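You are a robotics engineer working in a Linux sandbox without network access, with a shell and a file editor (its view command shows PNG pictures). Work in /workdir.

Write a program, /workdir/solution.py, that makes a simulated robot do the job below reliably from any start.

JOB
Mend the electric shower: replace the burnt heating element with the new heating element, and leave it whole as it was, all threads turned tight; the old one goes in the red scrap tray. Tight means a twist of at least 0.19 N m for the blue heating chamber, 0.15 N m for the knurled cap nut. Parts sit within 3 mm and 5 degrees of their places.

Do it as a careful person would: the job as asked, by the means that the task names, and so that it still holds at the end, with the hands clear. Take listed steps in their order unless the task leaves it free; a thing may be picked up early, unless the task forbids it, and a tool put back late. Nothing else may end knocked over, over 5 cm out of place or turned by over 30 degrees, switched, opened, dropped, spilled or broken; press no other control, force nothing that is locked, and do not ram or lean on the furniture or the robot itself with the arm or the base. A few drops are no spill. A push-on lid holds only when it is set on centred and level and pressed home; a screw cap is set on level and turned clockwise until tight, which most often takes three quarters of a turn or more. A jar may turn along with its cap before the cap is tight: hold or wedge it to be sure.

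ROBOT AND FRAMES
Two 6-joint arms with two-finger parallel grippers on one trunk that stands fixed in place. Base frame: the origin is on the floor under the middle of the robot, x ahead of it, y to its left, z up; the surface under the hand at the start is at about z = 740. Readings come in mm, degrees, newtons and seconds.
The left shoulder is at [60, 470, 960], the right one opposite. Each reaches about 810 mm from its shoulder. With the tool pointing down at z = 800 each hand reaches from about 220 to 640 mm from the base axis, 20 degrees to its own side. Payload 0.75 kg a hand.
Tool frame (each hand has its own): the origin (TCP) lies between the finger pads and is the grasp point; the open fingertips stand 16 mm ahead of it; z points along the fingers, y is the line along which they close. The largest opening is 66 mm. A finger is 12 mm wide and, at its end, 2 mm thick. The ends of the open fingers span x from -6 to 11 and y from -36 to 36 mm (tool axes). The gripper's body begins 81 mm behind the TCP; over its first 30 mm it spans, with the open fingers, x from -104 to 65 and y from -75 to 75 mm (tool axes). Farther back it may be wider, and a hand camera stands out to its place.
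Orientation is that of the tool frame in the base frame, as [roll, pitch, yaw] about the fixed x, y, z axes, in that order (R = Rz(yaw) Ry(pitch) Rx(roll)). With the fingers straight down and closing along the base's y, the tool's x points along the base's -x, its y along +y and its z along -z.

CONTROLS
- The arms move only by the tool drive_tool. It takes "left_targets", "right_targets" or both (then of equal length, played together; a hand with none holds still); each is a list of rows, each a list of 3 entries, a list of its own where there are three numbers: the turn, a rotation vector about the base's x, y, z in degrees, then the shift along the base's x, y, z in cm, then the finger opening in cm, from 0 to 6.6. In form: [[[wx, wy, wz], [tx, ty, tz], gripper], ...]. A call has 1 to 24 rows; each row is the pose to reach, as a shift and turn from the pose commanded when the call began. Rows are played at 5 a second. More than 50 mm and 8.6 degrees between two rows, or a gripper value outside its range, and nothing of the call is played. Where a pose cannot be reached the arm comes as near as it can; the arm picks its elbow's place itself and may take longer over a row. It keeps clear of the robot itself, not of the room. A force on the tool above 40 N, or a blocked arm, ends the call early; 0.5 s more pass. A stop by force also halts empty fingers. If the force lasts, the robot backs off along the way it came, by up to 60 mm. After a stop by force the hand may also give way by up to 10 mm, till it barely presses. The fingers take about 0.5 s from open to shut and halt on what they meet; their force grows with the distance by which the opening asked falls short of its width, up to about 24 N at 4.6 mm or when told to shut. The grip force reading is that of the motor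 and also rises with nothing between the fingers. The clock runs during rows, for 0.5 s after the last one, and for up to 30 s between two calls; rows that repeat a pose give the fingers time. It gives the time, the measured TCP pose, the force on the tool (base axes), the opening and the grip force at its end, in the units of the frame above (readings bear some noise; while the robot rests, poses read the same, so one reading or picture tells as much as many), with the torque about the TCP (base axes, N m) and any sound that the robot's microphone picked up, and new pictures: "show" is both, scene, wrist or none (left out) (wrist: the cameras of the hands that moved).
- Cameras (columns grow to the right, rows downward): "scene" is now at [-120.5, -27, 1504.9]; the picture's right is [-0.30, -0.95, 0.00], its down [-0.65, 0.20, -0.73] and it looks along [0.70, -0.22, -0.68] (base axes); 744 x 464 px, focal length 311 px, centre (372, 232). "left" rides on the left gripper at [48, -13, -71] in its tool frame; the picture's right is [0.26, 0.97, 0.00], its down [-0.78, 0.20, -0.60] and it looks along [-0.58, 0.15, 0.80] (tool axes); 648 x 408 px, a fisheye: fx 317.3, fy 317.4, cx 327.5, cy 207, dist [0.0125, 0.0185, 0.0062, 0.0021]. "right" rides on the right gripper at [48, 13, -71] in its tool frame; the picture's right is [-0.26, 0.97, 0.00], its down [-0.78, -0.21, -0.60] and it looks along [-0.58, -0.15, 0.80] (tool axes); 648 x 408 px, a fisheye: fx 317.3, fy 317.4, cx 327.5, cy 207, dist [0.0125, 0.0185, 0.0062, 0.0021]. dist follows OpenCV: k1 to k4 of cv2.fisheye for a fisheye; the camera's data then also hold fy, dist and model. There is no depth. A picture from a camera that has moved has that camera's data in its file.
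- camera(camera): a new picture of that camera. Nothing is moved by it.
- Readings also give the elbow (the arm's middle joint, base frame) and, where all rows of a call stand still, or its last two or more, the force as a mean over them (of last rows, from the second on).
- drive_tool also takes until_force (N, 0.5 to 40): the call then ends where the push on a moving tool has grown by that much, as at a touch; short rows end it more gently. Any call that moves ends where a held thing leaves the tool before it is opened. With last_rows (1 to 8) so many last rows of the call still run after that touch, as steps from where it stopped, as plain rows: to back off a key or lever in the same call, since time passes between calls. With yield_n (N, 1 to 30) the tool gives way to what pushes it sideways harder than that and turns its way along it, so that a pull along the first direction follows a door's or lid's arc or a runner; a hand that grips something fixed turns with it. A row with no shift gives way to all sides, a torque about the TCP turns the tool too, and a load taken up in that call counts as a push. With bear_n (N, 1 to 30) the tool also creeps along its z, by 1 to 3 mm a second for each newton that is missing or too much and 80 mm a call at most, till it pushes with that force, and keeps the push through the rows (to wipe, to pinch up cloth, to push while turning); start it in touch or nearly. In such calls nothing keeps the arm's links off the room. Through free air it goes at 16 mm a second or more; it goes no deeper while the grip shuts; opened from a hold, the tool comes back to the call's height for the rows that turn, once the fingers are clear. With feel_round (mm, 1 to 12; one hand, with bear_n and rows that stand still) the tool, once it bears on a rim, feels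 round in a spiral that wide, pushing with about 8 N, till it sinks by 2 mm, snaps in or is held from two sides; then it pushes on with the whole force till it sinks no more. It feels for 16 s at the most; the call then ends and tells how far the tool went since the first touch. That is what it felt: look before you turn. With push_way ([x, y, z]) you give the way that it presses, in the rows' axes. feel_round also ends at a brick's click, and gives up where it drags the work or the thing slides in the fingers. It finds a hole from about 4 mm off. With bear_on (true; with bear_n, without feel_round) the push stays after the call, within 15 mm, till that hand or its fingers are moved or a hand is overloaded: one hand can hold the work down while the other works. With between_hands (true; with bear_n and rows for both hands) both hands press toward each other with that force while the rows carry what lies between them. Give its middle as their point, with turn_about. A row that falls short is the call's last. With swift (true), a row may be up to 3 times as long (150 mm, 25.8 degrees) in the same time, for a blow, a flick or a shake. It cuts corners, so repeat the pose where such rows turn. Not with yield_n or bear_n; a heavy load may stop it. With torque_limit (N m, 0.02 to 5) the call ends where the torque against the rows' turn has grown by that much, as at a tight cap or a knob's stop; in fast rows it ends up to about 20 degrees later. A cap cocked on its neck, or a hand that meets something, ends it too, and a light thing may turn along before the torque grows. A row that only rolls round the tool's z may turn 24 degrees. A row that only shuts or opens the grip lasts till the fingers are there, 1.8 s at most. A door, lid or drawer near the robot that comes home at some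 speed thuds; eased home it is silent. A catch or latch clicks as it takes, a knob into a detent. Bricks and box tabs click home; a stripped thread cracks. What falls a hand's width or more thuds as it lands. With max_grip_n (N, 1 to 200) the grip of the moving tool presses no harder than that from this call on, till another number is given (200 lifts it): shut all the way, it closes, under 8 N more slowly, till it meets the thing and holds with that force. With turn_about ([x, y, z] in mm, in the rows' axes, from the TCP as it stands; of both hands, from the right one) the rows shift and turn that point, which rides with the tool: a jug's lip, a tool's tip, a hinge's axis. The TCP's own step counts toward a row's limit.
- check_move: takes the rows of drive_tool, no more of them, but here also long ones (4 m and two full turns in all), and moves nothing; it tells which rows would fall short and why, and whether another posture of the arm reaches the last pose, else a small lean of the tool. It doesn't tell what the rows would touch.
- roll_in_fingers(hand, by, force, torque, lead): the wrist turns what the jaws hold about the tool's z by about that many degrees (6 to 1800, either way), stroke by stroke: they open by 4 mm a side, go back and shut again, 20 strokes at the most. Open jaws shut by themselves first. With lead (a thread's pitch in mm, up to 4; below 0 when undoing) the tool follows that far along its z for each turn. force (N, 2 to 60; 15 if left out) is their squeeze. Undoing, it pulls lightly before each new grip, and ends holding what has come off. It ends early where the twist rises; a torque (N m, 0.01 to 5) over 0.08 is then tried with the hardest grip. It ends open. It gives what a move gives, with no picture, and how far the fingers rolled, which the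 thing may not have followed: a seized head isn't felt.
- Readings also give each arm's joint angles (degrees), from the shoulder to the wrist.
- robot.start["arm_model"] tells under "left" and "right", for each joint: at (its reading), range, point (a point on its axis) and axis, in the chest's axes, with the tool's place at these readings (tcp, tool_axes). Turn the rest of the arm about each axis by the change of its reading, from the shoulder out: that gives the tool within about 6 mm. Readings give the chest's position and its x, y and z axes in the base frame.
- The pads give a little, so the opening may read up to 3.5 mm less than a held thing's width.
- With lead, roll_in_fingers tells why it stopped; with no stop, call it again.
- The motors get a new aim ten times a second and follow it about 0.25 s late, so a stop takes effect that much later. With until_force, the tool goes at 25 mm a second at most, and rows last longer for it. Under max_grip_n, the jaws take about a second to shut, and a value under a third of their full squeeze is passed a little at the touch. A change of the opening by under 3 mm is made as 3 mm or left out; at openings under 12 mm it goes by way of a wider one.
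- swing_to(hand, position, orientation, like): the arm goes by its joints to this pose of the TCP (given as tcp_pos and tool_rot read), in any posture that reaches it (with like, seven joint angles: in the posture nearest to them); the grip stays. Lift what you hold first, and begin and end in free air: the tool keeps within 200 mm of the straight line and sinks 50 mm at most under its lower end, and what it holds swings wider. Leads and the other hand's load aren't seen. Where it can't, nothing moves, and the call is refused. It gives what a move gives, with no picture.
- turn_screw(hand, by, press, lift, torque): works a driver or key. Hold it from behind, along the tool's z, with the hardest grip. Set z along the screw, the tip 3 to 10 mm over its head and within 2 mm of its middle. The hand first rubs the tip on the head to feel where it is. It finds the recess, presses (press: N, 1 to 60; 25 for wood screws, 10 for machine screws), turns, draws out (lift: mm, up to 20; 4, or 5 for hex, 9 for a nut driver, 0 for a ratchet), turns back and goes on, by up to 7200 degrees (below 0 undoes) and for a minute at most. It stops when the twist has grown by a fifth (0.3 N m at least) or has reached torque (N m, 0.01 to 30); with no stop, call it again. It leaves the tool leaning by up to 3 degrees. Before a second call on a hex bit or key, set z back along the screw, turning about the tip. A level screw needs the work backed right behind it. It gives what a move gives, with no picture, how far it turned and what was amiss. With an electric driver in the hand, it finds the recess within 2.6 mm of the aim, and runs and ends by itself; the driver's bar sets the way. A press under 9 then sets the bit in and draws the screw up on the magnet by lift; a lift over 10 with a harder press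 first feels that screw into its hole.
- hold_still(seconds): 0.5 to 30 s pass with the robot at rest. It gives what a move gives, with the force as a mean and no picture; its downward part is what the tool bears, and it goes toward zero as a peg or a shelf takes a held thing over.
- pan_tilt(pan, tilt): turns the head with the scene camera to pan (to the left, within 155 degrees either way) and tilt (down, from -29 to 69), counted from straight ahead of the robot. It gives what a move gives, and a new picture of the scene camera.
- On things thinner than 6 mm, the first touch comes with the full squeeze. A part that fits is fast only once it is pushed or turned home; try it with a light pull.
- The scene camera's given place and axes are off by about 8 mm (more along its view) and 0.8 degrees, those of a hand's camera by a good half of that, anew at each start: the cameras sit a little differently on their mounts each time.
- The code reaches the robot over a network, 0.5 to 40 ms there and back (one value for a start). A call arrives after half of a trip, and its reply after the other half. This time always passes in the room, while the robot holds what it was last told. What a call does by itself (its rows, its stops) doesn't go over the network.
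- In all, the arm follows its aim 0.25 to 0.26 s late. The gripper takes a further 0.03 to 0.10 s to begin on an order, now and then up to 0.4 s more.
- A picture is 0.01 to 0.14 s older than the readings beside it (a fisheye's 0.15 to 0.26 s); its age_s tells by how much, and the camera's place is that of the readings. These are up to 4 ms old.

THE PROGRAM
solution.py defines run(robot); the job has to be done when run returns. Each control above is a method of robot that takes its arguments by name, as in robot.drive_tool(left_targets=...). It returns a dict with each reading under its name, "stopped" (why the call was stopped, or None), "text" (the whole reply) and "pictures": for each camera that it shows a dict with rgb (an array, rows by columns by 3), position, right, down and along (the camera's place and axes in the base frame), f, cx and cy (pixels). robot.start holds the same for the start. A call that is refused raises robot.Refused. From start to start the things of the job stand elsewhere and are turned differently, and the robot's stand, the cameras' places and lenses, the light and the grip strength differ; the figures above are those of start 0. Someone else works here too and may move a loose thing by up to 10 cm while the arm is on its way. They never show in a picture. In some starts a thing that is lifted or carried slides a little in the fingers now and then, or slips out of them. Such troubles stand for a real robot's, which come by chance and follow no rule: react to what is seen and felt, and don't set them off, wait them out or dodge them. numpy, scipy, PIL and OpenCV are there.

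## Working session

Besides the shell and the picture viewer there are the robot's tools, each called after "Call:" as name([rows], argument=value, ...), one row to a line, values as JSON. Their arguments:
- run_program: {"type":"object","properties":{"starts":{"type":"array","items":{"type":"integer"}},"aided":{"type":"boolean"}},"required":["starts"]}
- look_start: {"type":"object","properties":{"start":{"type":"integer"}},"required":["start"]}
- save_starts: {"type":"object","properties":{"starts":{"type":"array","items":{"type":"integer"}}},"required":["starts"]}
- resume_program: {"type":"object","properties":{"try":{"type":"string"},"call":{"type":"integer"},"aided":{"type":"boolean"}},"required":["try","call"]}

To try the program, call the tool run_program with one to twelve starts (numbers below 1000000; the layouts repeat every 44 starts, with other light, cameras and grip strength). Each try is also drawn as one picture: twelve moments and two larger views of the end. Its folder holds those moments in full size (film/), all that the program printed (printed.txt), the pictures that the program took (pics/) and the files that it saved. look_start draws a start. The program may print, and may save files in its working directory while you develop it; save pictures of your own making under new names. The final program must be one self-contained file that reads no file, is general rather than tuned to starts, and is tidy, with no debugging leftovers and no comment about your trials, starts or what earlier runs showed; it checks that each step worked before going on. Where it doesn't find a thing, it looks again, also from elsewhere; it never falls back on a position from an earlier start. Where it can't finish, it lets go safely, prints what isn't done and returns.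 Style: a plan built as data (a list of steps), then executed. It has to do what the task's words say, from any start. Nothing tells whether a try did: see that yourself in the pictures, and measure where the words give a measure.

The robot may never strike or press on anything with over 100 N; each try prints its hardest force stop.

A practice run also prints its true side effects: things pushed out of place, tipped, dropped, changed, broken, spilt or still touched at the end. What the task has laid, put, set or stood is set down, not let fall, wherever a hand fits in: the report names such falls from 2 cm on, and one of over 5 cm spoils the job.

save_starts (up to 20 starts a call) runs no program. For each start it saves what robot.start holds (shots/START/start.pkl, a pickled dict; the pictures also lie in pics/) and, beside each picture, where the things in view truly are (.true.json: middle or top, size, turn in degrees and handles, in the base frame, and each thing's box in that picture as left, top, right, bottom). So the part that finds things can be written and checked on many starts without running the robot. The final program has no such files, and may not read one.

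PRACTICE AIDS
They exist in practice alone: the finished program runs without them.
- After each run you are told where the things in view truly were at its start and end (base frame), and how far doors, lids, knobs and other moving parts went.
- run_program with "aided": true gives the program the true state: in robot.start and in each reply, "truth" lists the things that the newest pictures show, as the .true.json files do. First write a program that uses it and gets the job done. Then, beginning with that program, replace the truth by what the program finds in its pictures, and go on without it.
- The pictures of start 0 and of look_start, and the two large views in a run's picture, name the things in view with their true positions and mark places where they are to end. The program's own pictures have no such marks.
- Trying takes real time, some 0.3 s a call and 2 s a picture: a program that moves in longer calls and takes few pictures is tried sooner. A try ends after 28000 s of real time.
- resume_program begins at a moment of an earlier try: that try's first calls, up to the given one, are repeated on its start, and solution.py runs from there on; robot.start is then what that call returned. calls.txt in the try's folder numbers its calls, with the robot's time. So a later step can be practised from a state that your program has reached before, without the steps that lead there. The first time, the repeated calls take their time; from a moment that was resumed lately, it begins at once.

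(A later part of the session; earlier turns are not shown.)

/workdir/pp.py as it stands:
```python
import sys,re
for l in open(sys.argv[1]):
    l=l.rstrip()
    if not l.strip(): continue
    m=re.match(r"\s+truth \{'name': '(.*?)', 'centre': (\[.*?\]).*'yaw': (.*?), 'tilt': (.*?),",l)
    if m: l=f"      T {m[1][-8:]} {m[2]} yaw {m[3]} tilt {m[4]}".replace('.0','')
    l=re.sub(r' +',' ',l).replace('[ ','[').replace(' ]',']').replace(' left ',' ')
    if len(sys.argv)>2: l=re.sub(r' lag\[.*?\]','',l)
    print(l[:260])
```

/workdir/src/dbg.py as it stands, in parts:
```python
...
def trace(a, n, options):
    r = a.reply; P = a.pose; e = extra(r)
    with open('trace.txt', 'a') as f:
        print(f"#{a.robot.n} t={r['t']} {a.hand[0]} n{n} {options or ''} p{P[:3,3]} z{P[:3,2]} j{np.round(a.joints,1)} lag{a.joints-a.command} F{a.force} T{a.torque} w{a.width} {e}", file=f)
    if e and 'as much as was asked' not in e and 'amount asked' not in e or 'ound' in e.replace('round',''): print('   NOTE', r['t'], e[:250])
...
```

Call:
run_program(starts=[4,0,6,13,17,2], aided=true)

```text
start 4: the program ran to its end; ended at 114 s after 93 calls; force stops 1, the hardest at 40 N; side effects: none; picture: runs/018_start4/film.png
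truly, at the start (base frame, mm): grey spray plate middle [425.0, 145.0, 840.0], turned -90.0 degrees; new heating element middle [314.0, 136.0, 749.0], turned 166.0 degrees; knurled cap nut middle [425.0, 145.0, 868.0], turned -90.0 degrees; scrap top [356.0, -16.0, 744.0], turned 148.0 degrees; red scrap tray middle [356.0, -16.0, 752.0], turned 148.0 degrees; notched timber block middle [310.0, -300.0, 765.0], turned -86.0 degrees; red grommet middle [480.0, -260.0, 749.0], turned -90.0 degrees
truly, at the end (base frame, mm): grey spray plate middle [425.0, 145.0, 840.0], turned -90.0 degrees; new heating element middle [313.0, 136.0, 749.0], turned 163.0 degrees; knurled cap nut middle [425.0, 145.0, 868.0], turned -90.0 degrees; scrap top [356.0, -16.0, 744.0], turned 148.0 degrees; head track middle [310.0, -560.0, 755.0], turned -92.0 degrees; yellow conduit middle [394.0, -535.0, 762.0], turned -90.0 degrees; notched timber block middle [310.0, -300.0, 765.0], turned -86.0 degrees; punched steel stud middle [465.0, -340.0, 757.0], turned -3.0 degrees; red grommet middle [480.0, -260.0, 749.0], turned -90.0 degrees
ps so far: 1, the hardest at 40 N | stopped in row 2 (left hand): the force on the tool passed its limit at 40 N (the readings are from after the stop); the commanded pose is now the measured one
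trouble (stand the new element ready): the fingers missed the new element
   NOTE 81.0 stops so far: 1, the hardest at 40 N
   NOTE 81.9 stops so far: 1, the hardest at 40 N
   NOTE 83.2 stops so far: 1, the hardest at 40 N
   choose new element 56.1 ('left', 25, 'p[310.46 132.71 757.  ] z[ 0.15  0.62 -0.77] yaw-103.6', 36.0)
   NOTE 84.9 stops so far: 1, the hardest at 40 N
   NOTE 85.6 stops so far: 1, the hardest at 40 N
   [v015]
   sight new element [0.77, 0.58, 0.39] p[306.76 114.72 747.9 ] z[0.23 0.97 0.02] yaw166.5
   NOTE 86.7 stops so far: 1, the hardest at 40 N
   NOTE 87.9 stops so far: 1, the hardest at 40 N
   NOTE 88.8 stops so far: 1, the hardest at 40 N
   NOTE 89.7 stops so far: 1, the hardest at 40 N
   NOTE 91.4 stops so far: 1, the hardest at 40 N
   NOTE 92.3 stops so far: 1, the hardest at 40 N
trouble (stand the new element ready): the fingers missed the new element
   NOTE 93.1 stops so far: 1, the hardest at 40 N
   NOTE 94.0 stops so far: 1, the hardest at 40 N
   NOTE 95.3 stops so far: 1, the hardest at 40 N
   choose new element 56.7 ('left', 25, 'p[310.79 131.5  757.2 ] z[ 0.15  0.62 -0.77] yaw-103.5', 36.0)
   NOTE 96.9 stops so far: 1, the hardest at 40 N
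   NOTE 97.6 stops so far: 1, the hardest at 40 N
   [v016]
   sight new element [0.67, 0.77, 0.48] p[304.04 115.76 748.03] z[0.27 0.96 0.02] yaw164.3
   NOTE 98.7 stops so far: 1, the hardest at 40 N
   NOTE 100.0 stops so far: 1, the hardest at 40 N
   NOTE 100.9 stops so far: 1, the hardest at 40 N
   NOTE 102.6 stops so far: 1, the hardest at 40 N
   NOTE 103.5 stops so far: 1, the hardest at 40 N
trouble (stand the new element ready): the fingers missed the new element
   NOTE 104.2 stops so far: 1, the hardest at 40 N
   NOTE 105.2 stops so far: 1, the hardest at 40 N
   NOTE 106.5 stops so far: 1, the hardest at 40 N
not done: stand the new element ready; take off the cap nut; take off the spray plate; take off the heating chamber; see how the burnt element sits; put the burnt element in the scrap tray; plug in the new element; screw on the heating chamber; set on the spray plate; screw on the cap nut; take the hands clear
   NOTE 111.8 stops so far: 1, the hardest at 40 N
   NOTE 112.8 stops so far: 1, the hardest at 40 N
   NOTE 113.7 stops so far: 1, the hardest at 40 N

start 0: the program ran to its end; ended at 248 s after 145 calls; force stops 3, the hardest at 59 N; side effects: none; picture: runs/018_start0/film.png
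truly, at the start (base frame, mm): grey spray plate middle [425.0, 45.0, 840.0], turned -90.0 degrees; new heating element middle [297.0, -214.0, 749.0], turned 53.0 degrees; knurled cap nut middle [425.0, 45.0, 868.0], turned -90.0 degrees; scrap top [417.0, -110.0, 744.0], turned 44.0 degrees; red scrap tray middle [417.0, -110.0, 752.0], turned 44.0 degrees; red grommet middle [480.0, -360.0, 749.0], turned -90.0 degrees; notched timber block middle [310.0, -400.0, 765.0], turned -86.0 degrees; punched steel stud middle [465.0, -440.0, 757.0], turned -3.0 degrees; leaflet middle [616.0, 43.0, 873.0], turned -93.0 degrees
truly, at the end (base frame, mm): grey spray plate middle [425.0, 46.0, 840.0], turned -94.0 degrees; new heating element middle [427.0, 183.0, 763.0], turned -6.0 degrees; knurled cap nut middle [425.0, 45.0, 869.0], turned -156.0 degrees; scrap top [417.0, -110.0, 744.0], turned 44.0 degrees; notched timber block middle [310.0, -400.0, 765.0], turned -86.0 degrees; punched steel stud middle [465.0, -440.0, 757.0], turned -3.0 degrees; yellow conduit middle [394.0, -635.0, 762.0], turned -90.0 degrees; head track middle [310.0, -660.0, 755.0], turned -92.0 degrees; red grommet middle [480.0, -360.0, 749.0], turned -90.0 degrees
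ce on the tool passed its limit at 40 N (the readings are from after the stop); the commanded pose is now the measured one
   NOTE 210.6 stops so far: 2, the hardest at 59 N
   NOTE 211.9 stops so far: 2, the hardest at 59 N
   NOTE 213.4 stops so far: 2, the hardest at 59 N
   NOTE 214.4 stops so far: 2, the hardest at 59 N
   NOTE 215.3 stops so far: 2, the hardest at 59 N
   NOTE 216.2 stops so far: 2, the hardest at 59 N
   NOTE 217.1 stops so far: 2, the hardest at 59 N
   NOTE 218.0 stops so far: 2, the hardest at 59 N
   NOTE 219.0 stops so far: 3, the hardest at 59 N | stopped in row 2 (left hand): the force on the tool passed its limit at 41 N (the readings are from after the stop); the commanded pose is now the measured one
   NOTE 219.9 stops so far: 3, the hardest at 59 N
   NOTE 220.8 stops so far: 3, the hardest at 59 N
   NOTE 223.0 stops so far: 3, the hardest at 59 N
trouble (take off the heating chamber): the left arm was stopped in row 5 (left hand): the force on the tool changed by as much as was asked; the commanded pose now lies on the row's line, as far along as the tool got
   NOTE 223.7 stops so far: 3, the hardest at 59 N
   NOTE 225.1 stops so far: 3, the hardest at 59 N
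   NOTE 226.6 stops so far: 3, the hardest at 59 N
   NOTE 227.5 stops so far: 3, the hardest at 59 N
   NOTE 229.6 stops so far: 3, the hardest at 59 N
trouble (take off the heating chamber): the left arm was stopped in row 4 (left hand): the force on the tool changed by as much as was asked; the commanded pose now lies on the row's line, as far along as the tool got
   NOTE 230.3 stops so far: 3, the hardest at 59 N
   NOTE 231.6 stops so far: 3, the hardest at 59 N
   NOTE 232.8 stops so far: 3, the hardest at 59 N
   NOTE 234.8 stops so far: 3, the hardest at 59 N
trouble (take off the heating chamber): the left arm was stopped in row 4 (left hand): the force on the tool changed by as much as was asked; the commanded pose now lies on the row's line, as far along as the tool got
   NOTE 235.5 stops so far: 3, the hardest at 59 N
   NOTE 236.8 stops so far: 3, the hardest at 59 N
not done: take off the heating chamber; see how the burnt element sits; put the burnt element in the scrap tray; plug in the new element; screw on the heating chamber; set on the spray plate; screw on the cap nut; take the hands clear
   NOTE 242.1 stops so far: 3, the hardest at 59 N
   NOTE 247.2 stops so far: 3, the hardest at 59 N
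   NOTE 248.2 stops so far: 3, the hardest at 59 N

start 6: the program ran to its end; ended at 318 s after 207 calls; force stops 6, the hardest at 50 N; side effects: tf grommet0 was pushed out of place; picture: runs/018_start6/film.png
truly, at the start (base frame, mm): grey spray plate middle [269.0, 262.0, 840.0], turned -45.0 degrees; new heating element middle [275.0, 45.0, 749.0], turned -46.0 degrees; knurled cap nut middle [269.0, 262.0, 868.0], turned -45.0 degrees; scrap top [402.0, 97.0, 744.0], turned -3.0 degrees; leaflet middle [476.0, 413.0, 873.0], turned -53.0 degrees; head track middle [686.0, -318.0, 755.0], turned -47.0 degrees; notched timber block middle [502.0, -134.0, 765.0], turned -41.0 degrees; red scrap tray middle [402.0, 97.0, 752.0], turned -3.0 degrees
truly, at the end (base frame, mm): grey spray plate middle [268.0, 262.0, 840.0], turned -43.0 degrees; new heating element middle [446.0, 224.0, 763.0], turned 1.0 degrees; knurled cap nut middle [269.0, 262.0, 870.0], turned -133.0 degrees; scrap top [394.0, 91.0, 744.0], turned 0.0 degrees
| stopped in row 5 (left hand): the force on the tool passed its limit at 47 N (the readings are from after the stop); the commanded pose is now the measured one
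   NOTE 286.3 stops so far: 5, the hardest at 50 N
trouble (take off the heating chamber): the left arm was stopped in row 5 (left hand): the force on the tool passed its limit at 47 N (the readings are from after the stop); the commanded pose is now the measured one
   NOTE 287.1 stops so far: 5, the hardest at 50 N
   NOTE 288.5 stops so far: 5, the hardest at 50 N
   NOTE 289.8 stops so far: 5, the hardest at 50 N
   NOTE 291.6 stops so far: 6, the hardest at 50 N | stopped in row 5 (left hand): the force on the tool passed its limit at 47 N (the readings are from after the stop); the commanded pose is now the measured one
   NOTE 292.3 stops so far: 6, the hardest at 50 N
trouble (take off the heating chamber): the left arm was stopped in row 5 (left hand): the force on the tool passed its limit at 47 N (the readings are from after the stop); the commanded pose is now the measured one
   NOTE 293.0 stops so far: 6, the hardest at 50 N
   NOTE 294.0 stops so far: 6, the hardest at 50 N
   NOTE 295.3 stops so far: 6, the hardest at 50 N
   NOTE 296.7 stops so far: 6, the hardest at 50 N
   NOTE 297.6 stops so far: 6, the hardest at 50 N
   NOTE 298.5 stops so far: 6, the hardest at 50 N
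   NOTE 300.8 stops so far: 6, the hardest at 50 N
trouble (take off the heating chamber): the left arm was stopped in row 4 (left hand): the force on the tool changed by as much as was asked; the commanded pose now lies on the row's line, as far along as the tool got
   NOTE 301.5 stops so far: 6, the hardest at 50 N
   NOTE 302.8 stops so far: 6, the hardest at 50 N
   NOTE 304.0 stops so far: 6, the hardest at 50 N
   NOTE 305.8 stops so far: 6, the hardest at 50 N
trouble (take off the heating chamber): the left arm was stopped in row 3 (left hand): the force on the tool changed by as much as was asked; the commanded pose now lies on the row's line, as far along as the tool got
   NOTE 306.6 stops so far: 6, the hardest at 50 N
   NOTE 307.9 stops so far: 6, the hardest at 50 N
not done: take off the heating chamber; see how the burnt element sits; put the burnt element in the scrap tray; plug in the new element; screw on the heating chamber; set on the spray plate; screw on the cap nut; take the hands clear
   NOTE 313.2 stops so far: 6, the hardest at 50 N
   NOTE 318.4 stops so far: 6, the hardest at 50 N

start 13: the program ran to its end; ended at 148 s after 93 calls; force stops 0; side effects: none; picture: runs/018_start13/film.png
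truly, at the start (base frame, mm): grey spray plate middle [375.0, -5.0, 840.0], turned -90.0 degrees; new heating element middle [262.0, 45.0, 749.0], turned -21.0 degrees; knurled cap nut middle [375.0, -5.0, 868.0], turned -90.0 degrees; scrap top [316.0, -173.0, 744.0], turned -156.0 degrees; red scrap tray middle [316.0, -173.0, 752.0], turned -156.0 degrees; red grommet middle [430.0, -410.0, 749.0], turned -90.0 degrees; notched timber block middle [260.0, -450.0, 765.0], turned -86.0 degrees; leaflet middle [604.0, -2.0, 873.0], turned -82.0 degrees
truly, at the end (base frame, mm): grey spray plate middle [375.0, -5.0, 840.0], turned -90.0 degrees; new heating element middle [269.0, 42.0, 749.0], turned -38.0 degrees; knurled cap nut middle [375.0, -5.0, 868.0], turned -90.0 degrees; scrap top [316.0, -173.0, 744.0], turned -156.0 degrees; notched timber block middle [260.0, -450.0, 765.0], turned -86.0 degrees; punched steel stud middle [415.0, -490.0, 757.0], turned -3.0 degrees; red grommet middle [430.0, -410.0, 749.0], turned -90.0 degrees; yellow conduit middle [344.0, -685.0, 762.0], turned -90.0 degrees; head track middle [260.0, -710.0, 755.0], turned -92.0 degrees; red scrap tray middle [316.0, -173.0, 752.0], turned -156.0 degrees
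wer: call 3 t=7.3 cpu=2
   [v002]
   [v003]
   [v004]
   [v005]
   [v006]
   [v007]
   [v008]
cal [-0.   -0.16  0.13  2.34  0.41  1.79 -5.15  6.89 -0.64  0.09 -0.16 -0.1  -2.48 -5.62  1.61] 1.067711423028944
shower at p[366.45 -10.79 845.  ] z[0. 0. 1.] yaw-0.9 shift [-12.99  -9.05   0.  ]
   [v009]
tray 0.83 [ 318. -184.] 115.0
done: measure the shower
=== 2 stand the new element ready: call 28 t=None cpu=4
   [v010]
tray 0.83 [ 318. -184.] 115.0
patches [(array([264.,  44.]), 0.96, array([0.26, 0.36, 0.4 ], dtype=float32)), (array([492., 174.]), 1.03, array([0.18, 0.29, 0.32], dtype=float32)), (array([ 558., -218.]), 1.17, array([0.23, 0.34, 0.37], dtype=float32))]
   [v011]
   sight new element [0.83, 0.83, 0.59, 0.4] p[262.44  62.31 748.01] z[-0.37 -0.93  0.02] yaw-21.5
   choose new element 79.0 ('left', 25, 'p[257.51  49.82 754.06] z[-0.24 -0.6  -0.77] yaw-111.5', 36.0)
   [v012]
   sight new element [0.75, 0.56, 0.75] p[262.89  62.36 747.82] z[-0.37 -0.93  0.02] yaw-21.6
trouble (stand the new element ready): the fingers missed the new element
   choose new element 79.2 ('left', 25, 'p[256.52  46.31 757.12] z[-0.24 -0.6  -0.77] yaw68.4', 36.0)
   [v013]
   sight new element [0.8, 0.57, 0.59] p[266.05  60.81 748.14] z[-0.4  -0.92  0.02] yaw-23.4
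trouble (stand the new element ready): the fingers missed the new element
   choose new element 83.1 ('left', 25, 'p[260.73  48.49 754.22] z[-0.26 -0.59 -0.77] yaw-113.4', 36.0)
   [v014]
   sight new element [0.67, 0.7, 0.36] p[268.75  60.06 747.72] z[-0.44 -0.9   0.02] yaw-26.4
trouble (stand the new element ready): the fingers missed the new element
   choose new element 86.2 ('left', 25, 'p[260.19  48.84 760.78] z[-0.14 -0.65 -0.75] yaw53.7', 36.0)
   [v015]
   sight new element [0.71, 0.52, 0.39] p[273.95  54.57 748.07] z[-0.54 -0.84  0.02] yaw-32.9
trouble (stand the new element ready): the fingers missed the new element
   choose new element 78.4 ('left', 25, 'p[264.64  44.31 759.2 ] z[-0.12 -0.52 -0.85] yaw-129.7', 36.0)
   [v016]
   sight new element [0.71, 0.6, 0.68] p[273.01  56.78 746.94] z[-0.54 -0.84  0.02] yaw-32.7
trouble (stand the new element ready): the fingers missed the new element
not done: stand the new element ready; take off the cap nut; take off the spray plate; take off the heating chamber; see how the burnt element sits; put the burnt element in the scrap tray; plug in the new element; screw on the heating chamber; set on the spray plate; screw on the cap nut; take the hands clear

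start 17: the program ran to its end; ended at 518 s after 287 calls; force stops 5, the hardest at 45 N; side effects: none; picture: runs/018_start17/film.png
truly, at the start (base frame, mm): grey spray plate middle [375.0, -5.0, 840.0], turned -90.0 degrees; new heating element middle [294.0, -129.0, 749.0], turned -66.0 degrees; knurled cap nut middle [375.0, -5.0, 868.0], turned -90.0 degrees; scrap top [353.0, -262.0, 744.0], turned -1.0 degrees; red scrap tray middle [353.0, -262.0, 752.0], turned -1.0 degrees; leaflet middle [620.0, 30.0, 873.0], turned -81.0 degrees; red grommet middle [430.0, -410.0, 749.0], turned -90.0 degrees; notched timber block middle [260.0, -450.0, 765.0], turned -86.0 degrees; punched steel stud middle [415.0, -490.0, 757.0], turned -3.0 degrees
truly, at the end (base frame, mm): grey spray plate middle [383.0, 14.0, 852.0], turned -77.0 degrees; new heating element middle [375.0, 144.0, 763.0], turned -178.0 degrees; blue heating chamber middle [375.0, -5.0, 828.0], turned -90.0 degrees; knurled cap nut middle [446.0, 144.0, 750.0], turned 47.0 degrees; scrap top [353.0, -262.0, 744.0], turned -1.0 degrees; notched timber block middle [260.0, -450.0, 765.0], turned -86.0 degrees; punched steel stud middle [415.0, -490.0, 757.0], turned -3.0 degrees; red grommet middle [430.0, -410.0, 749.0], turned -90.0 degrees; yellow conduit middle [344.0, -685.0, 762.0], turned -90.0 degrees; red scrap tray middle [353.0, -262.0, 752.0], turned -1.0 degrees; head track middle [260.0, -710.0, 755.0], turned -92.0 degrees
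he commanded pose is now the measured one
   NOTE 486.3 stops so far: 4, the hardest at 45 N
trouble (take off the heating chamber): the left arm was stopped in row 5 (left hand): the force on the tool passed its limit at 42 N (the readings are from after the stop); the commanded pose is now the measured one
   NOTE 487.0 stops so far: 4, the hardest at 45 N
   NOTE 487.9 stops so far: 4, the hardest at 45 N
   NOTE 489.4 stops so far: 4, the hardest at 45 N
   NOTE 491.1 stops so far: 5, the hardest at 45 N | stopped in row 5 (left hand): the force on the tool passed its limit at 44 N (the readings are from after the stop); the commanded pose is now the measured one
   NOTE 491.8 stops so far: 5, the hardest at 45 N
trouble (take off the heating chamber): the left arm was stopped in row 5 (left hand): the force on the tool passed its limit at 44 N (the readings are from after the stop); the commanded pose is now the measured one
   NOTE 492.5 stops so far: 5, the hardest at 45 N
   NOTE 493.7 stops so far: 5, the hardest at 45 N
   NOTE 495.0 stops so far: 5, the hardest at 45 N
   NOTE 496.6 stops so far: 5, the hardest at 45 N
   NOTE 497.7 stops so far: 5, the hardest at 45 N
trouble (take off the heating chamber): the left arm is held up on its way
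   NOTE 498.4 stops so far: 5, the hardest at 45 N
   NOTE 499.3 stops so far: 5, the hardest at 45 N
   NOTE 500.6 stops so far: 5, the hardest at 45 N
   NOTE 501.9 stops so far: 6, the hardest at 45 N | stopped in row 3 (left hand): the force on the tool passed its limit at 41 N (the readings are from after the stop); the commanded pose is now the measured one
   NOTE 502.6 stops so far: 6, the hardest at 45 N
trouble (take off the heating chamber): the left arm was stopped in row 3 (left hand): the force on the tool passed its limit at 41 N (the readings are from after the stop); the commanded pose is now the measured one
   NOTE 503.3 stops so far: 6, the hardest at 45 N
   NOTE 504.4 stops so far: 6, the hardest at 45 N
   NOTE 505.7 stops so far: 6, the hardest at 45 N
not done: take off the heating chamber; see how the burnt element sits; put the burnt element in the scrap tray; plug in the new element; screw on the heating chamber; set on the spray plate; screw on the cap nut; take the hands clear
   NOTE 511.1 stops so far: 6, the hardest at 45 N
   NOTE 516.4 stops so far: 6, the hardest at 45 N
   NOTE 517.1 stops so far: 6, the hardest at 45 N
   NOTE 518.0 stops so far: 6, the hardest at 45 N

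start 2: the program ran to its end; ended at 571 s after 365 calls; force stops 0; side effects: none; picture: runs/018_start2/film.png
truly, at the start (base frame, mm): grey spray plate middle [475.0, 195.0, 840.0], turned -90.0 degrees; new heating element middle [409.0, 80.0, 749.0], turned -47.0 degrees; knurled cap nut middle [475.0, 195.0, 868.0], turned -90.0 degrees; scrap top [391.0, -78.0, 744.0], turned -67.0 degrees; red scrap tray middle [391.0, -78.0, 752.0], turned -67.0 degrees; notched timber block middle [360.0, -250.0, 765.0], turned -86.0 degrees; red grommet middle [530.0, -210.0, 749.0], turned -90.0 degrees
truly, at the end (base frame, mm): grey spray plate middle [476.0, 194.0, 840.0], turned -90.0 degrees; knurled cap nut middle [475.0, 195.0, 868.0], turned 167.0 degrees; burnt heating element middle [388.0, -82.0, 767.0], turned -170.0 degrees; scrap top [391.0, -78.0, 744.0], turned -67.0 degrees; head track middle [360.0, -510.0, 755.0], turned -92.0 degrees; yellow conduit middle [444.0, -485.0, 762.0], turned -90.0 degrees; notched timber block middle [360.0, -250.0, 765.0], turned -86.0 degrees; punched steel stud middle [515.0, -290.0, 757.0], turned -3.0 degrees
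ed cap nut [475.0, 195.0, 873.0] yaw -59.0 tilt 0
   stroke to -159.3 t=522.7 left p[478.39 202.37 881.68] tilt[0.06 0.33] F[-0.8  0.3 -2.6] T[-0.21 -0.11  0.02] w34.8 
      T knurled cap nut [475.0, 195.0, 872.0] yaw -19.0 tilt 0
   stroke to -159.3 t=531.8 left p[479.37 202.27 880.25] tilt[0.43 0.32] F[ 1.6 -1.3 -0.8] T[-0.19  0.03  0.06] w34.0 
      T knurled cap nut [475.0, 195.0, 870.0] yaw 25.0 tilt 0
   stroke to -159.3 t=541.1 left p[479.04 202.46 879.12] tilt[0.3  0.52] F[ 2.4 -1.1 -2. ] T[-0.28 -0.01  0.03] w34.0 
      T knurled cap nut [475.0, 195.0, 869.0] yaw 66.0 tilt 0
   stroke to -95.5 t=552.6 left p[479.24 203.99 877.74] tilt[ 0.27 -0.05] F[ 1.5 -0.9  0.2] T[ 0.16  0.22 -0.15] w34.4 stopped in row 10 (left hand): the torque grew by the amount
      T knurled cap nut [475.0, 195.0, 868.0] yaw 176.0 tilt 0
   tighten -95.8 t=553.3 left p[479.31 204.1  877.62] tilt[ 0.33 -0.05] F[1.9 0.9 0. ] T[0.07 0.09 0.09] w34.2 
   tighten -98.2 t=554.0 left p[479.86 204.48 877.74] tilt[ 0.38 -0.08] F[ 2.1 -0.4 -0.2] T[0.09 0.1  0.15] w34.0 
   tighten -100.3 t=554.7 left p[479.97 204.46 877.62] tilt[ 0.41 -0.11] F[ 3.  -1.1  0.5] T[0.12 0.08 0.18] w34.0 
      T knurled cap nut [475.0, 195.0, 868.0] yaw 174.0 tilt 0
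   tighten -102.8 t=555.5 left p[480.15 204.6  877.61] tilt[ 0.37 -0.2 ] F[ 3.2 -2.6 -0.2] T[0.16 0.18 0.19] w34.0 
      T knurled cap nut [475.0, 195.0, 868.0] yaw 172.0 tilt 0
   tighten -105.3 t=556.2 left p[480.15 204.38 877.71] tilt[ 0.36 -0.28] F[ 3.3 -1.3 -0.1] T[0.08 0.12 0.21] w34.0 
      T knurled cap nut [475.0, 195.0, 868.0] yaw 171.0 tilt 0
   tighten -107.5 t=556.9 left p[480.15 204.44 877.68] tilt[ 0.28 -0.39] F[ 2.8 -2.  -0.7] T[0.04 0.07 0.26] w34.0 
      T knurled cap nut [475.0, 195.0, 868.0] yaw 170.0 tilt 0
   tighten -109.9 t=557.6 left p[480.28 204.37 877.68] tilt[ 0.39 -0.33] F[ 3.  -1.5 -0.3] T[0.17 0.11 0.27] w33.8 
      T knurled cap nut [475.0, 195.0, 868.0] yaw 169.0 tilt 0
   tighten -112.4 t=558.3 left p[480.26 204.4  877.63] tilt[ 0.2  -0.62] F[ 2.3 -1.6 -1. ] T[ 0.   -0.01  0.31] w33.8 
      T knurled cap nut [475.0, 195.0, 868.0] yaw 167.0 tilt 0
   turned 2188.2626136323534
   [v036]
   sight cap nut [0.86] p[477.59 202.57 856.89] z[-0.01 -0.    1.  ] yaw-0.0
   seated? [-0.42 -0.13 -1.11  0.18 -0.54  0.  ]
done: screw on the cap nut
=== 12 take the hands clear: call 362 t=None cpu=11
done: take the hands clear
{'drive_tool': [329, 1052.9399999999985], 'pan_tilt': [1, 2.66], 'camera': [35, 72.43]}
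```

```bash
cd /workdir && cat > tr.sh <<'E'
#!/bin/bash
# tr.sh run from to [width]
awk -v a=$2 -v b=$3 '{t=substr($2,3)+0; if(t>=a&&t<=b)print}' runs/$1/trace.txt | sed -E "s/  */ /g; s/\[ /[/g; s/ \]/]/g; s/stops so far: [0-9]+, the hardest at [0-9]+ N( \| )?//; s/\((left|right) hand\): the //" | cut -c1-${4:-235}
E
chmod +x tr.sh; grep -v "NOTE" runs/018_start0/printed.txt | python3 pp.py /dev/stdin | sed -n '/=== 3/,/=== 5/p' | cut -c1-200; ./tr.sh 018_start0 165 200
```

```text
=== 3 take off the cap nut: call 76 t=140.9 cpu=35
 pulled 4.9 t=170.1 p[428.06 53.5 884.59] tilt[-0.46 0.43] F[-0.8 -0.7 -14.9] T[-0.05 -0.09 0.05] w35.1
 T new heating element [427.0, 183.0, 763.0] yaw -6.0 tilt 0
 T knurled cap nut [425.0, 45.0, 869.0] yaw -131.0 tilt 0
trouble (take off the cap nut): the cap nut slipped from the fingers
done: take off the cap nut
=== 4 take off the spray plate: call 94 t=176.5 cpu=35
 choose spray plate 17.8 ('left', 0, 'p[428.87 51.91 862.] z[0. 0. -1.] yaw135.5', 62)
 [v017]
 sight spray plate p[428.95 52.07 820.89] z[0. -0. 1.] yaw0.5
 gripped t=188.1 p[429.49 51.51 861.83] tilt[-0.02 -0.22] F[0.4 -1.4 2.2] T[0.02 0.12 -0.05] w42.0
 T grey spray plate [426.0, 45.0, 840.0] yaw -90.0 tilt 0
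 T knurled cap nut [425.0, 45.0, 869.0] yaw -130.0 tilt 0
trouble (take off the spray plate): the spray plate slipped from the fingers
done: take off the spray plate
=== 5 take off the heating chamber: call 106 t=195.1 cpu=36
#86 t=165.3 l n2 p[428.6 51.89 878.24] z[-0. 0. -1.] j[48.6 46.9 51.1 2.6 81.2 -159.7] lag[0.1 1.15 0.48 0.26 -0.2 -0.08] F[0. -0.8 0.8] T[-0.2 -0.07 0.05] w35.1 
#87 t=168.8 l n15 p[428.89 52.01 879.65] z[-0. -0. -1.] j[48.5 46.8 51.1 2.7 81.2 159.4] lag[0.04 1.13 0.5 0.33 -0.19 -0.6] F[3.1 -4.5 3.9] T[0.05 0.21 -0.04] w35.1 
#88 t=170.1 l n4 p[428.06 53.5 884.59] z[-0.01 0.01 -1.] j[48.5 46.7 50.2 2.6 82.7 159.9] lag[0.03 2.36 1.19 0.26 -0.38 -0.08] F[-0.8 -0.7 -14.9] T[-0.05 -0.09 0.05] w35.1 
#89 t=171.7 l n5 p[427.37 54.88 887.62] z[-0.01 0.01 -1.] j[48.5 46.7 49.6 2.6 83.8 159.9] lag[-0.01 2.44 1.98 0.26 -1.34 -0.08] F[2.3 -3.5 -13.4] T[-0.1 -0.12 0.03] w34.9 
#90 t=172.6 l n24 p[428.12 56.64 918.62] z[-0.01 0.01 -1.] j[48.3 45.4 46.1 2.5 88.3 153.1] lag[0. 0. 0. 0. 0. 0.] F[2.4 -2.8 -1.3] T[-0.03 -0.02 0.01] w0.0 stopped in row 3 held thing left the tool; the commanded pose is now the measu
#91 t=173.3 l n1 p[429.02 56.51 920.74] z[-0.01 0.01 -1.] j[48.3 45.4 45.8 2.5 88.4 153.1] lag[-0.02 1.08 0.05 -0. 0.18 0.] F[0.6 -0.7 -1.] T[-0.01 0.01 -0.04] w0.0 
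#92 t=174.0 l n1 p[429.07 56.34 921.14] z[-0.01 0.01 -1.] j[48.3 45.4 45.8 2.5 88.5 153.1] lag[0.03 1.15 0.26 0.05 0.1 -0.02] F[1.8 -2.8 -0.5] T[0.04 0.01 0.03] w0.0 
#93 t=175.2 l n2 p[429.65 55.49 922.89] z[-0. 0. -1.] j[48.3 45.3 45.5 2.5 88.4 153.1] lag[0.03 1.1 0.07 0.05 0.05 -0.02] F[0.3 -0.4 -1.] T[-0.04 -0.08 0.] w12.0 
#94 t=176.5 l n4 p[430.94 54.52 963.06] z[0.01 -0.01 -1.] j[48.3 45.2 38.1 2.5 94.8 153.1] lag[0.01 -0.27 -0.18 0.02 0.15 -0.02] F[-4.3 4.2 -2.4] T[-0.05 -0.04 0.03] w12.0 
#95 t=181.8 l n24 p[428.79 51.34 895.07] z[-0.01 0. -1.] j[48.5 46.7 48.3 2.8 84.3 2.9] lag[-0.15 0.62 -1.24 0.11 1.44 0.31] F[-1.3 0.6 10.9] T[0.15 0.08 0.01] w12.0 
#96 t=182.6 l n1 p[428.79 51.34 895.07] z[-0.01 0. -1.] j[48.5 46.7 48.3 2.8 84.3 2.9] lag[-0.12 0.3 -0.05 0.11 0.3 0.18] F[-1.2 0.9 10.6] T[0.13 0.1 0.02] w12.0 
#98 t=184.1 l n2 p[426.67 49.67 893.3] z[-0.01 0. -1.] j[48.8 46.7 48.6 2.7 84. 2.8] lag[0.33 1.17 0.63 -0.04 -0.23 -0.12] F[-1.2 1.1 -0.8] T[-0.03 -0.04 0.02] w61.5 
#99 t=186.7 l n8 {'until_force': 12} p[429.02 52.03 861.06] z[-0. 0. -1.] j[48.5 47.7 52.8 2.6 78.5 2.6] lag[0.1 0.44 -0.16 0.27 0.36 -0.3] F[0.7 -0.8 5.7] T[-0.04 0.2 -0.02] w61.5 
#100 t=188.1 l n2 p[429.49 51.51 861.83] z[-0. -0. -1.] j[48.5 47.7 52.9 2.7 78.4 2.5] lag[-0.01 1.06 0.34 0.12 -0.1 -0.14] F[0.4 -1.4 2.2] T[0.02 0.12 -0.05] w42.0 
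#101 t=189.8 l n6 p[427.28 53.58 865.83] z[-0.01 0.01 -1.] j[48.6 47.7 52.1 2.6 80.2 2.6] lag[0.06 2.74 1.62 0.03 -0.76 -0.02] F[-0.2 -0.2 -20.6] T[-0.19 -0.05 0.] w42.0 
#102 t=191.4 l n7 p[431.42 49.06 930.46] z[0.01 -0.02 -1.] j[48.5 45.8 43.1 2.9 89. 2.3] lag[0. 0. 0. 0. 0. 0.] F[-0.2 0.1 -0.8] T[0.03 -0.02 0.03] w0.0 stopped in row 6 held thing left the tool; the commanded pose is now the measured 
#103 t=192.2 l n1 p[431.56 48.99 930.06] z[0.01 -0.02 -1.] j[48.4 45.8 43.2 2.9 88.9 2.3] lag[0.01 1.14 0.41 0.05 -0.05 -0.03] F[0.1 -0.2 -1.3] T[-0.05 -0.05 0.] w0.0 
#104 t=192.9 l n1 p[431.61 48.95 930.48] z[0.01 -0.02 -1.] j[48.4 45.8 43.2 2.9 88.9 2.3] lag[0.02 1.11 0.33 0.03 0.06 -0.02] F[-0.7 -0.4 -0.2] T[-0.03 -0.04 0.01] w0.0 
#105 t=193.8 l n2 p[431.93 48.71 931.6] z[0.01 -0.02 -1.] j[48.4 45.8 43. 2.9 89. 2.3] lag[0.02 1.14 0.12 0.03 0.16 -0.02] F[-0.5 0.5 -1.8] T[-0.01 -0.05 -0.01] w12.0 
#106 t=195.1 l n4 p[432.4 48.65 972.33] z[0.02 -0.03 -1.] j[48.4 46. 34.7 2.9 96. 2.4] lag[-0.01 -0.38 -0.09 0.02 0.34 -0.15] F[-2.8 4. -0.8] T[-0.05 -0.05 -0.02] w12.0 
```

```bash
cd /workdir && ./tr.sh 018_start4 58 82; ./tr.sh 018_start13 55 100 | grep -n "w[12][0-9]\.\|w[0-9]\." | cut -c1-220
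```

```text
#44 t=59.1 l n4 p[310.12 131.11 789.44] z[0.16 0.63 -0.76] j[64.8 48.8 76. -23.7 87.1 146.1] lag[0.05 1.89 -0.06 -0.13 0.02 0.19] F[1.4 -3.4 -1.8] T[-0.03 -0.06 -0.01] w36.8 
#45 t=60.8 l n4 p[304.86 114.09 778.77] z[0.16 0.62 -0.77] j[66. 52.2 71.1 -22.9 88.7 146.8] lag[-0.01 0.29 1.06 -0.23 -0.13 -0.22] F[-1. 1.9 0.7] T[0.02 0. 0.01] w36.8 
#46 t=61.5 l n1 p[304.94 114.02 778.69] z[0.16 0.62 -0.77] j[66. 52.2 71. -22.9 88.7 146.8] lag[-0.12 0.31 0.68 -0.15 -0.17 -0.22] F[-2. 2.4 1.5] T[0.04 0.01 0.02] w36.8 
#48 t=62.7 l n2 p[306. 113.08 779.12] z[0.16 0.62 -0.77] j[65.9 52.3 70.8 -22.9 88.6 146.8] lag[-0.05 1.17 0.09 0.02 0.03 -0.04] F[-0.6 -0.1 0.4] T[0.03 0.05 0.02] w36.8 
#49 t=63.8 l n3 p[313.71 131.43 766.95] z[0.15 0.62 -0.77] j[64.1 51.3 75.5 -23.4 84.4 147.7] lag[-0.16 1.88 -0.13 0.16 -0.38 -0.27] F[1.9 -4.4 -2.1] T[0.06 0.04 0.04] w36.8 
#50 t=64.7 l n2 p[308.31 133.08 766.46] z[0.14 0.63 -0.76] j[64.6 51.6 75.5 -23.2 85.5 147.9] lag[0.06 0.52 -0.13 -0.04 0.28 -0.08] F[-0.2 0.9 0.1] T[-0.01 -0.05 -0.01] w36.8 
#51 t=65.7 l n2 p[310.45 132.16 765.3] z[0.15 0.63 -0.76] j[64.6 51.7 75.5 -23.7 85. 148.2] lag[-0.12 0.37 -0.03 0.24 0.04 -0.3] F[0.1 0.5 1.] T[0.06 0.04 0.02] w36.8 
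#52 t=67.4 l n6 p[311.05 131.46 757.97] z[0.15 0.62 -0.77] j[64.5 52.7 75. -23.5 84.4 147.6] lag[0.18 -0.32 0.63 -0.29 0.83 -0.91] F[-3.3 5.4 11.7] T[0.08 0.23 -0.05] w37.4 
#53 t=68.3 l n2 p[310.34 131.06 758.15] z[0.15 0.63 -0.76] j[64.6 52.7 74.9 -23.5 84.6 147.7] lag[0.14 1.22 0.21 0.04 0.27 0.04] F[0.9 -1. -1.9] T[0.04 -0.03 0.01] w24.8 
#54 t=69.0 l n1 p[310.32 130.99 758.22] z[0.15 0.63 -0.76] j[64.6 52.7 74.9 -23.5 84.5 147.7] lag[0.03 1.13 0.34 0.04 0.05 -0.02] F[0. -1.1 -1.3] T[0.04 0.01 0.02] w24.8 
#55 t=70.2 l n2 p[310.31 130.97 758.31] z[0.15 0.63 -0.77] j[64.6 52.7 74.9 -23.4 84.5 147.7] lag[0.01 1.13 0.32 0.08 0.08 -0.] F[1.1 -1.1 -1.7] T[0.03 0. -0.01] w36.8 
#56 t=71.5 l n4 p[310.43 129.96 790.32] z[0.15 0.63 -0.77] j[64.6 49. 75.3 -23.3 87.7 146.3] lag[0.02 1.96 -0.43 -0.06 0.28 0.] F[2.4 -3.5 -1.6] T[-0.03 0. -0.07] w36.8 
#57 t=73.2 l n4 p[305.4 113.78 779.05] z[0.15 0.63 -0.76] j[65.9 52.6 70.4 -22.7 89.3 147.] lag[-0. 0.42 0.76 -0.24 0.22 -0.28] F[-0.6 2.3 0.8] T[0.06 0.03 -0.03] w36.8 
#58 t=73.9 l n1 p[305.48 113.63 779.06] z[0.15 0.63 -0.76] j[65.9 52.6 70.3 -22.7 89.3 147.] lag[-0.12 0.3 0.67 -0.15 -0.16 -0.22] F[-1.1 2.8 0.3] T[0.07 0.01 0.01] w36.8 
#60 t=75.0 l n2 p[306.09 113.53 779.13] z[0.15 0.63 -0.77] j[65.8 52.6 70.3 -22.7 89.2 147.] lag[-0.04 1.12 0.32 0.02 -0.02 -0.04] F[-0.3 1.9 -0.5] T[0.01 0.01 -0.03] w36.8 
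#61 t=76.1 l n3 p[312.92 131.84 766.95] z[0.15 0.62 -0.77] j[64.2 51.1 75.8 -23.5 84.3 147.6] lag[-0.1 1.87 -0.08 0.24 -0.26 -0.2] F[2.5 -3.4 -2.] T[0.05 -0.01 0.03] w36.8 
#62 t=77.0 l n2 p[309.55 132.11 768.06] z[0.16 0.63 -0.76] j[64.8 51.2 75.9 -23.8 85.1 147.7] lag[0.16 0.24 -0. -0.08 0.05 -0.11] F[-0.4 -0.3 0.9] T[-0.02 0.02 0.02] w36.8 
#63 t=78.9 l n7 p[311.65 133.46 758.09] z[0.15 0.63 -0.76] j[64.5 52.5 75.6 -23.8 84.1 147.5] lag[0.11 -0.43 0.93 -0.44 0.85 -0.86] F[-4.8 6.7 16.1] T[0.15 0.33 -0.02] w37.6 
#64 t=79.7 l n2 p[311.12 133.13 758.23] z[0.16 0.63 -0.76] j[64.6 52.5 75.5 -23.9 84.2 147.6] lag[0. 0. 0. 0. 0. 0.] F[1.1 -0.3 0.5] T[0.04 0.01 0.02] w27.3 stopped in row 2 force on the tool passed its limit at 40 N (the readings are 
#65 t=81.0 l n1 p[311.17 132.54 758.89] z[0.16 0.63 -0.76] j[64.6 52.4 75.6 -23.9 84.2 147.5] lag[0.05 1.03 0.34 0.04 0.01 -0.1] F[0.6 -0.9 0.8] T[0.04 0.03 -0.03] w24.1 
#66 t=81.9 l n2 p[311.34 132.17 759.] z[0.16 0.62 -0.76] j[64.6 52.4 75.5 -23.9 84.1 147.5] lag[0.03 1.14 0.29 0.02 0.03 -0.03] F[0. -0.3 -2.5] T[0.06 0. 0.02] w36.1 
7:#41 t=66.1 l n2 p[258.81 46.28 754.32] z[-0.24 -0.6 -0.76] j[50.8 38. 109.7 73.5 35.5 50.9] lag[-0.02 1.25 0.11 -0.26 0.29 0.29] F[-0.5 -0.6 0.9] T[-0.03 -0.01 0.04] w24.0 
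8:#42 t=66.8 l n1 p[258.89 46.33 754.3] z[-0.24 -0.6 -0.76] j[50.8 38. 109.6 73.3 35.5 51.1] lag[0.03 1.15 0.26 -0.2 0.08 0.16] F[-1.2 -1. 1.2] T[-0.05 -0.02 0.03] w24.0 
17:#52 t=83.5 l n2 p[260.81 43.88 758.49] z[-0.26 -0.6 -0.76] j[50.6 38. 108.4 70.8 36.7 -127.3] lag[0.01 1.18 0.2 -0.14 0.04 0.2] F[-0.2 -0.4 1.1] T[-0.04 -0.1 0.03] w24.6 
18:#53 t=84.3 l n1 p[260.78 44.12 758.58] z[-0.26 -0.59 -0.76] j[50.6 38. 108.4 70.6 36.8 -127.2] lag[-0.02 1.15 0.28 -0.17 0.2 0.07] F[1. -0.8 1.3] T[-0.01 -0.07 0.08] w24.6 
```

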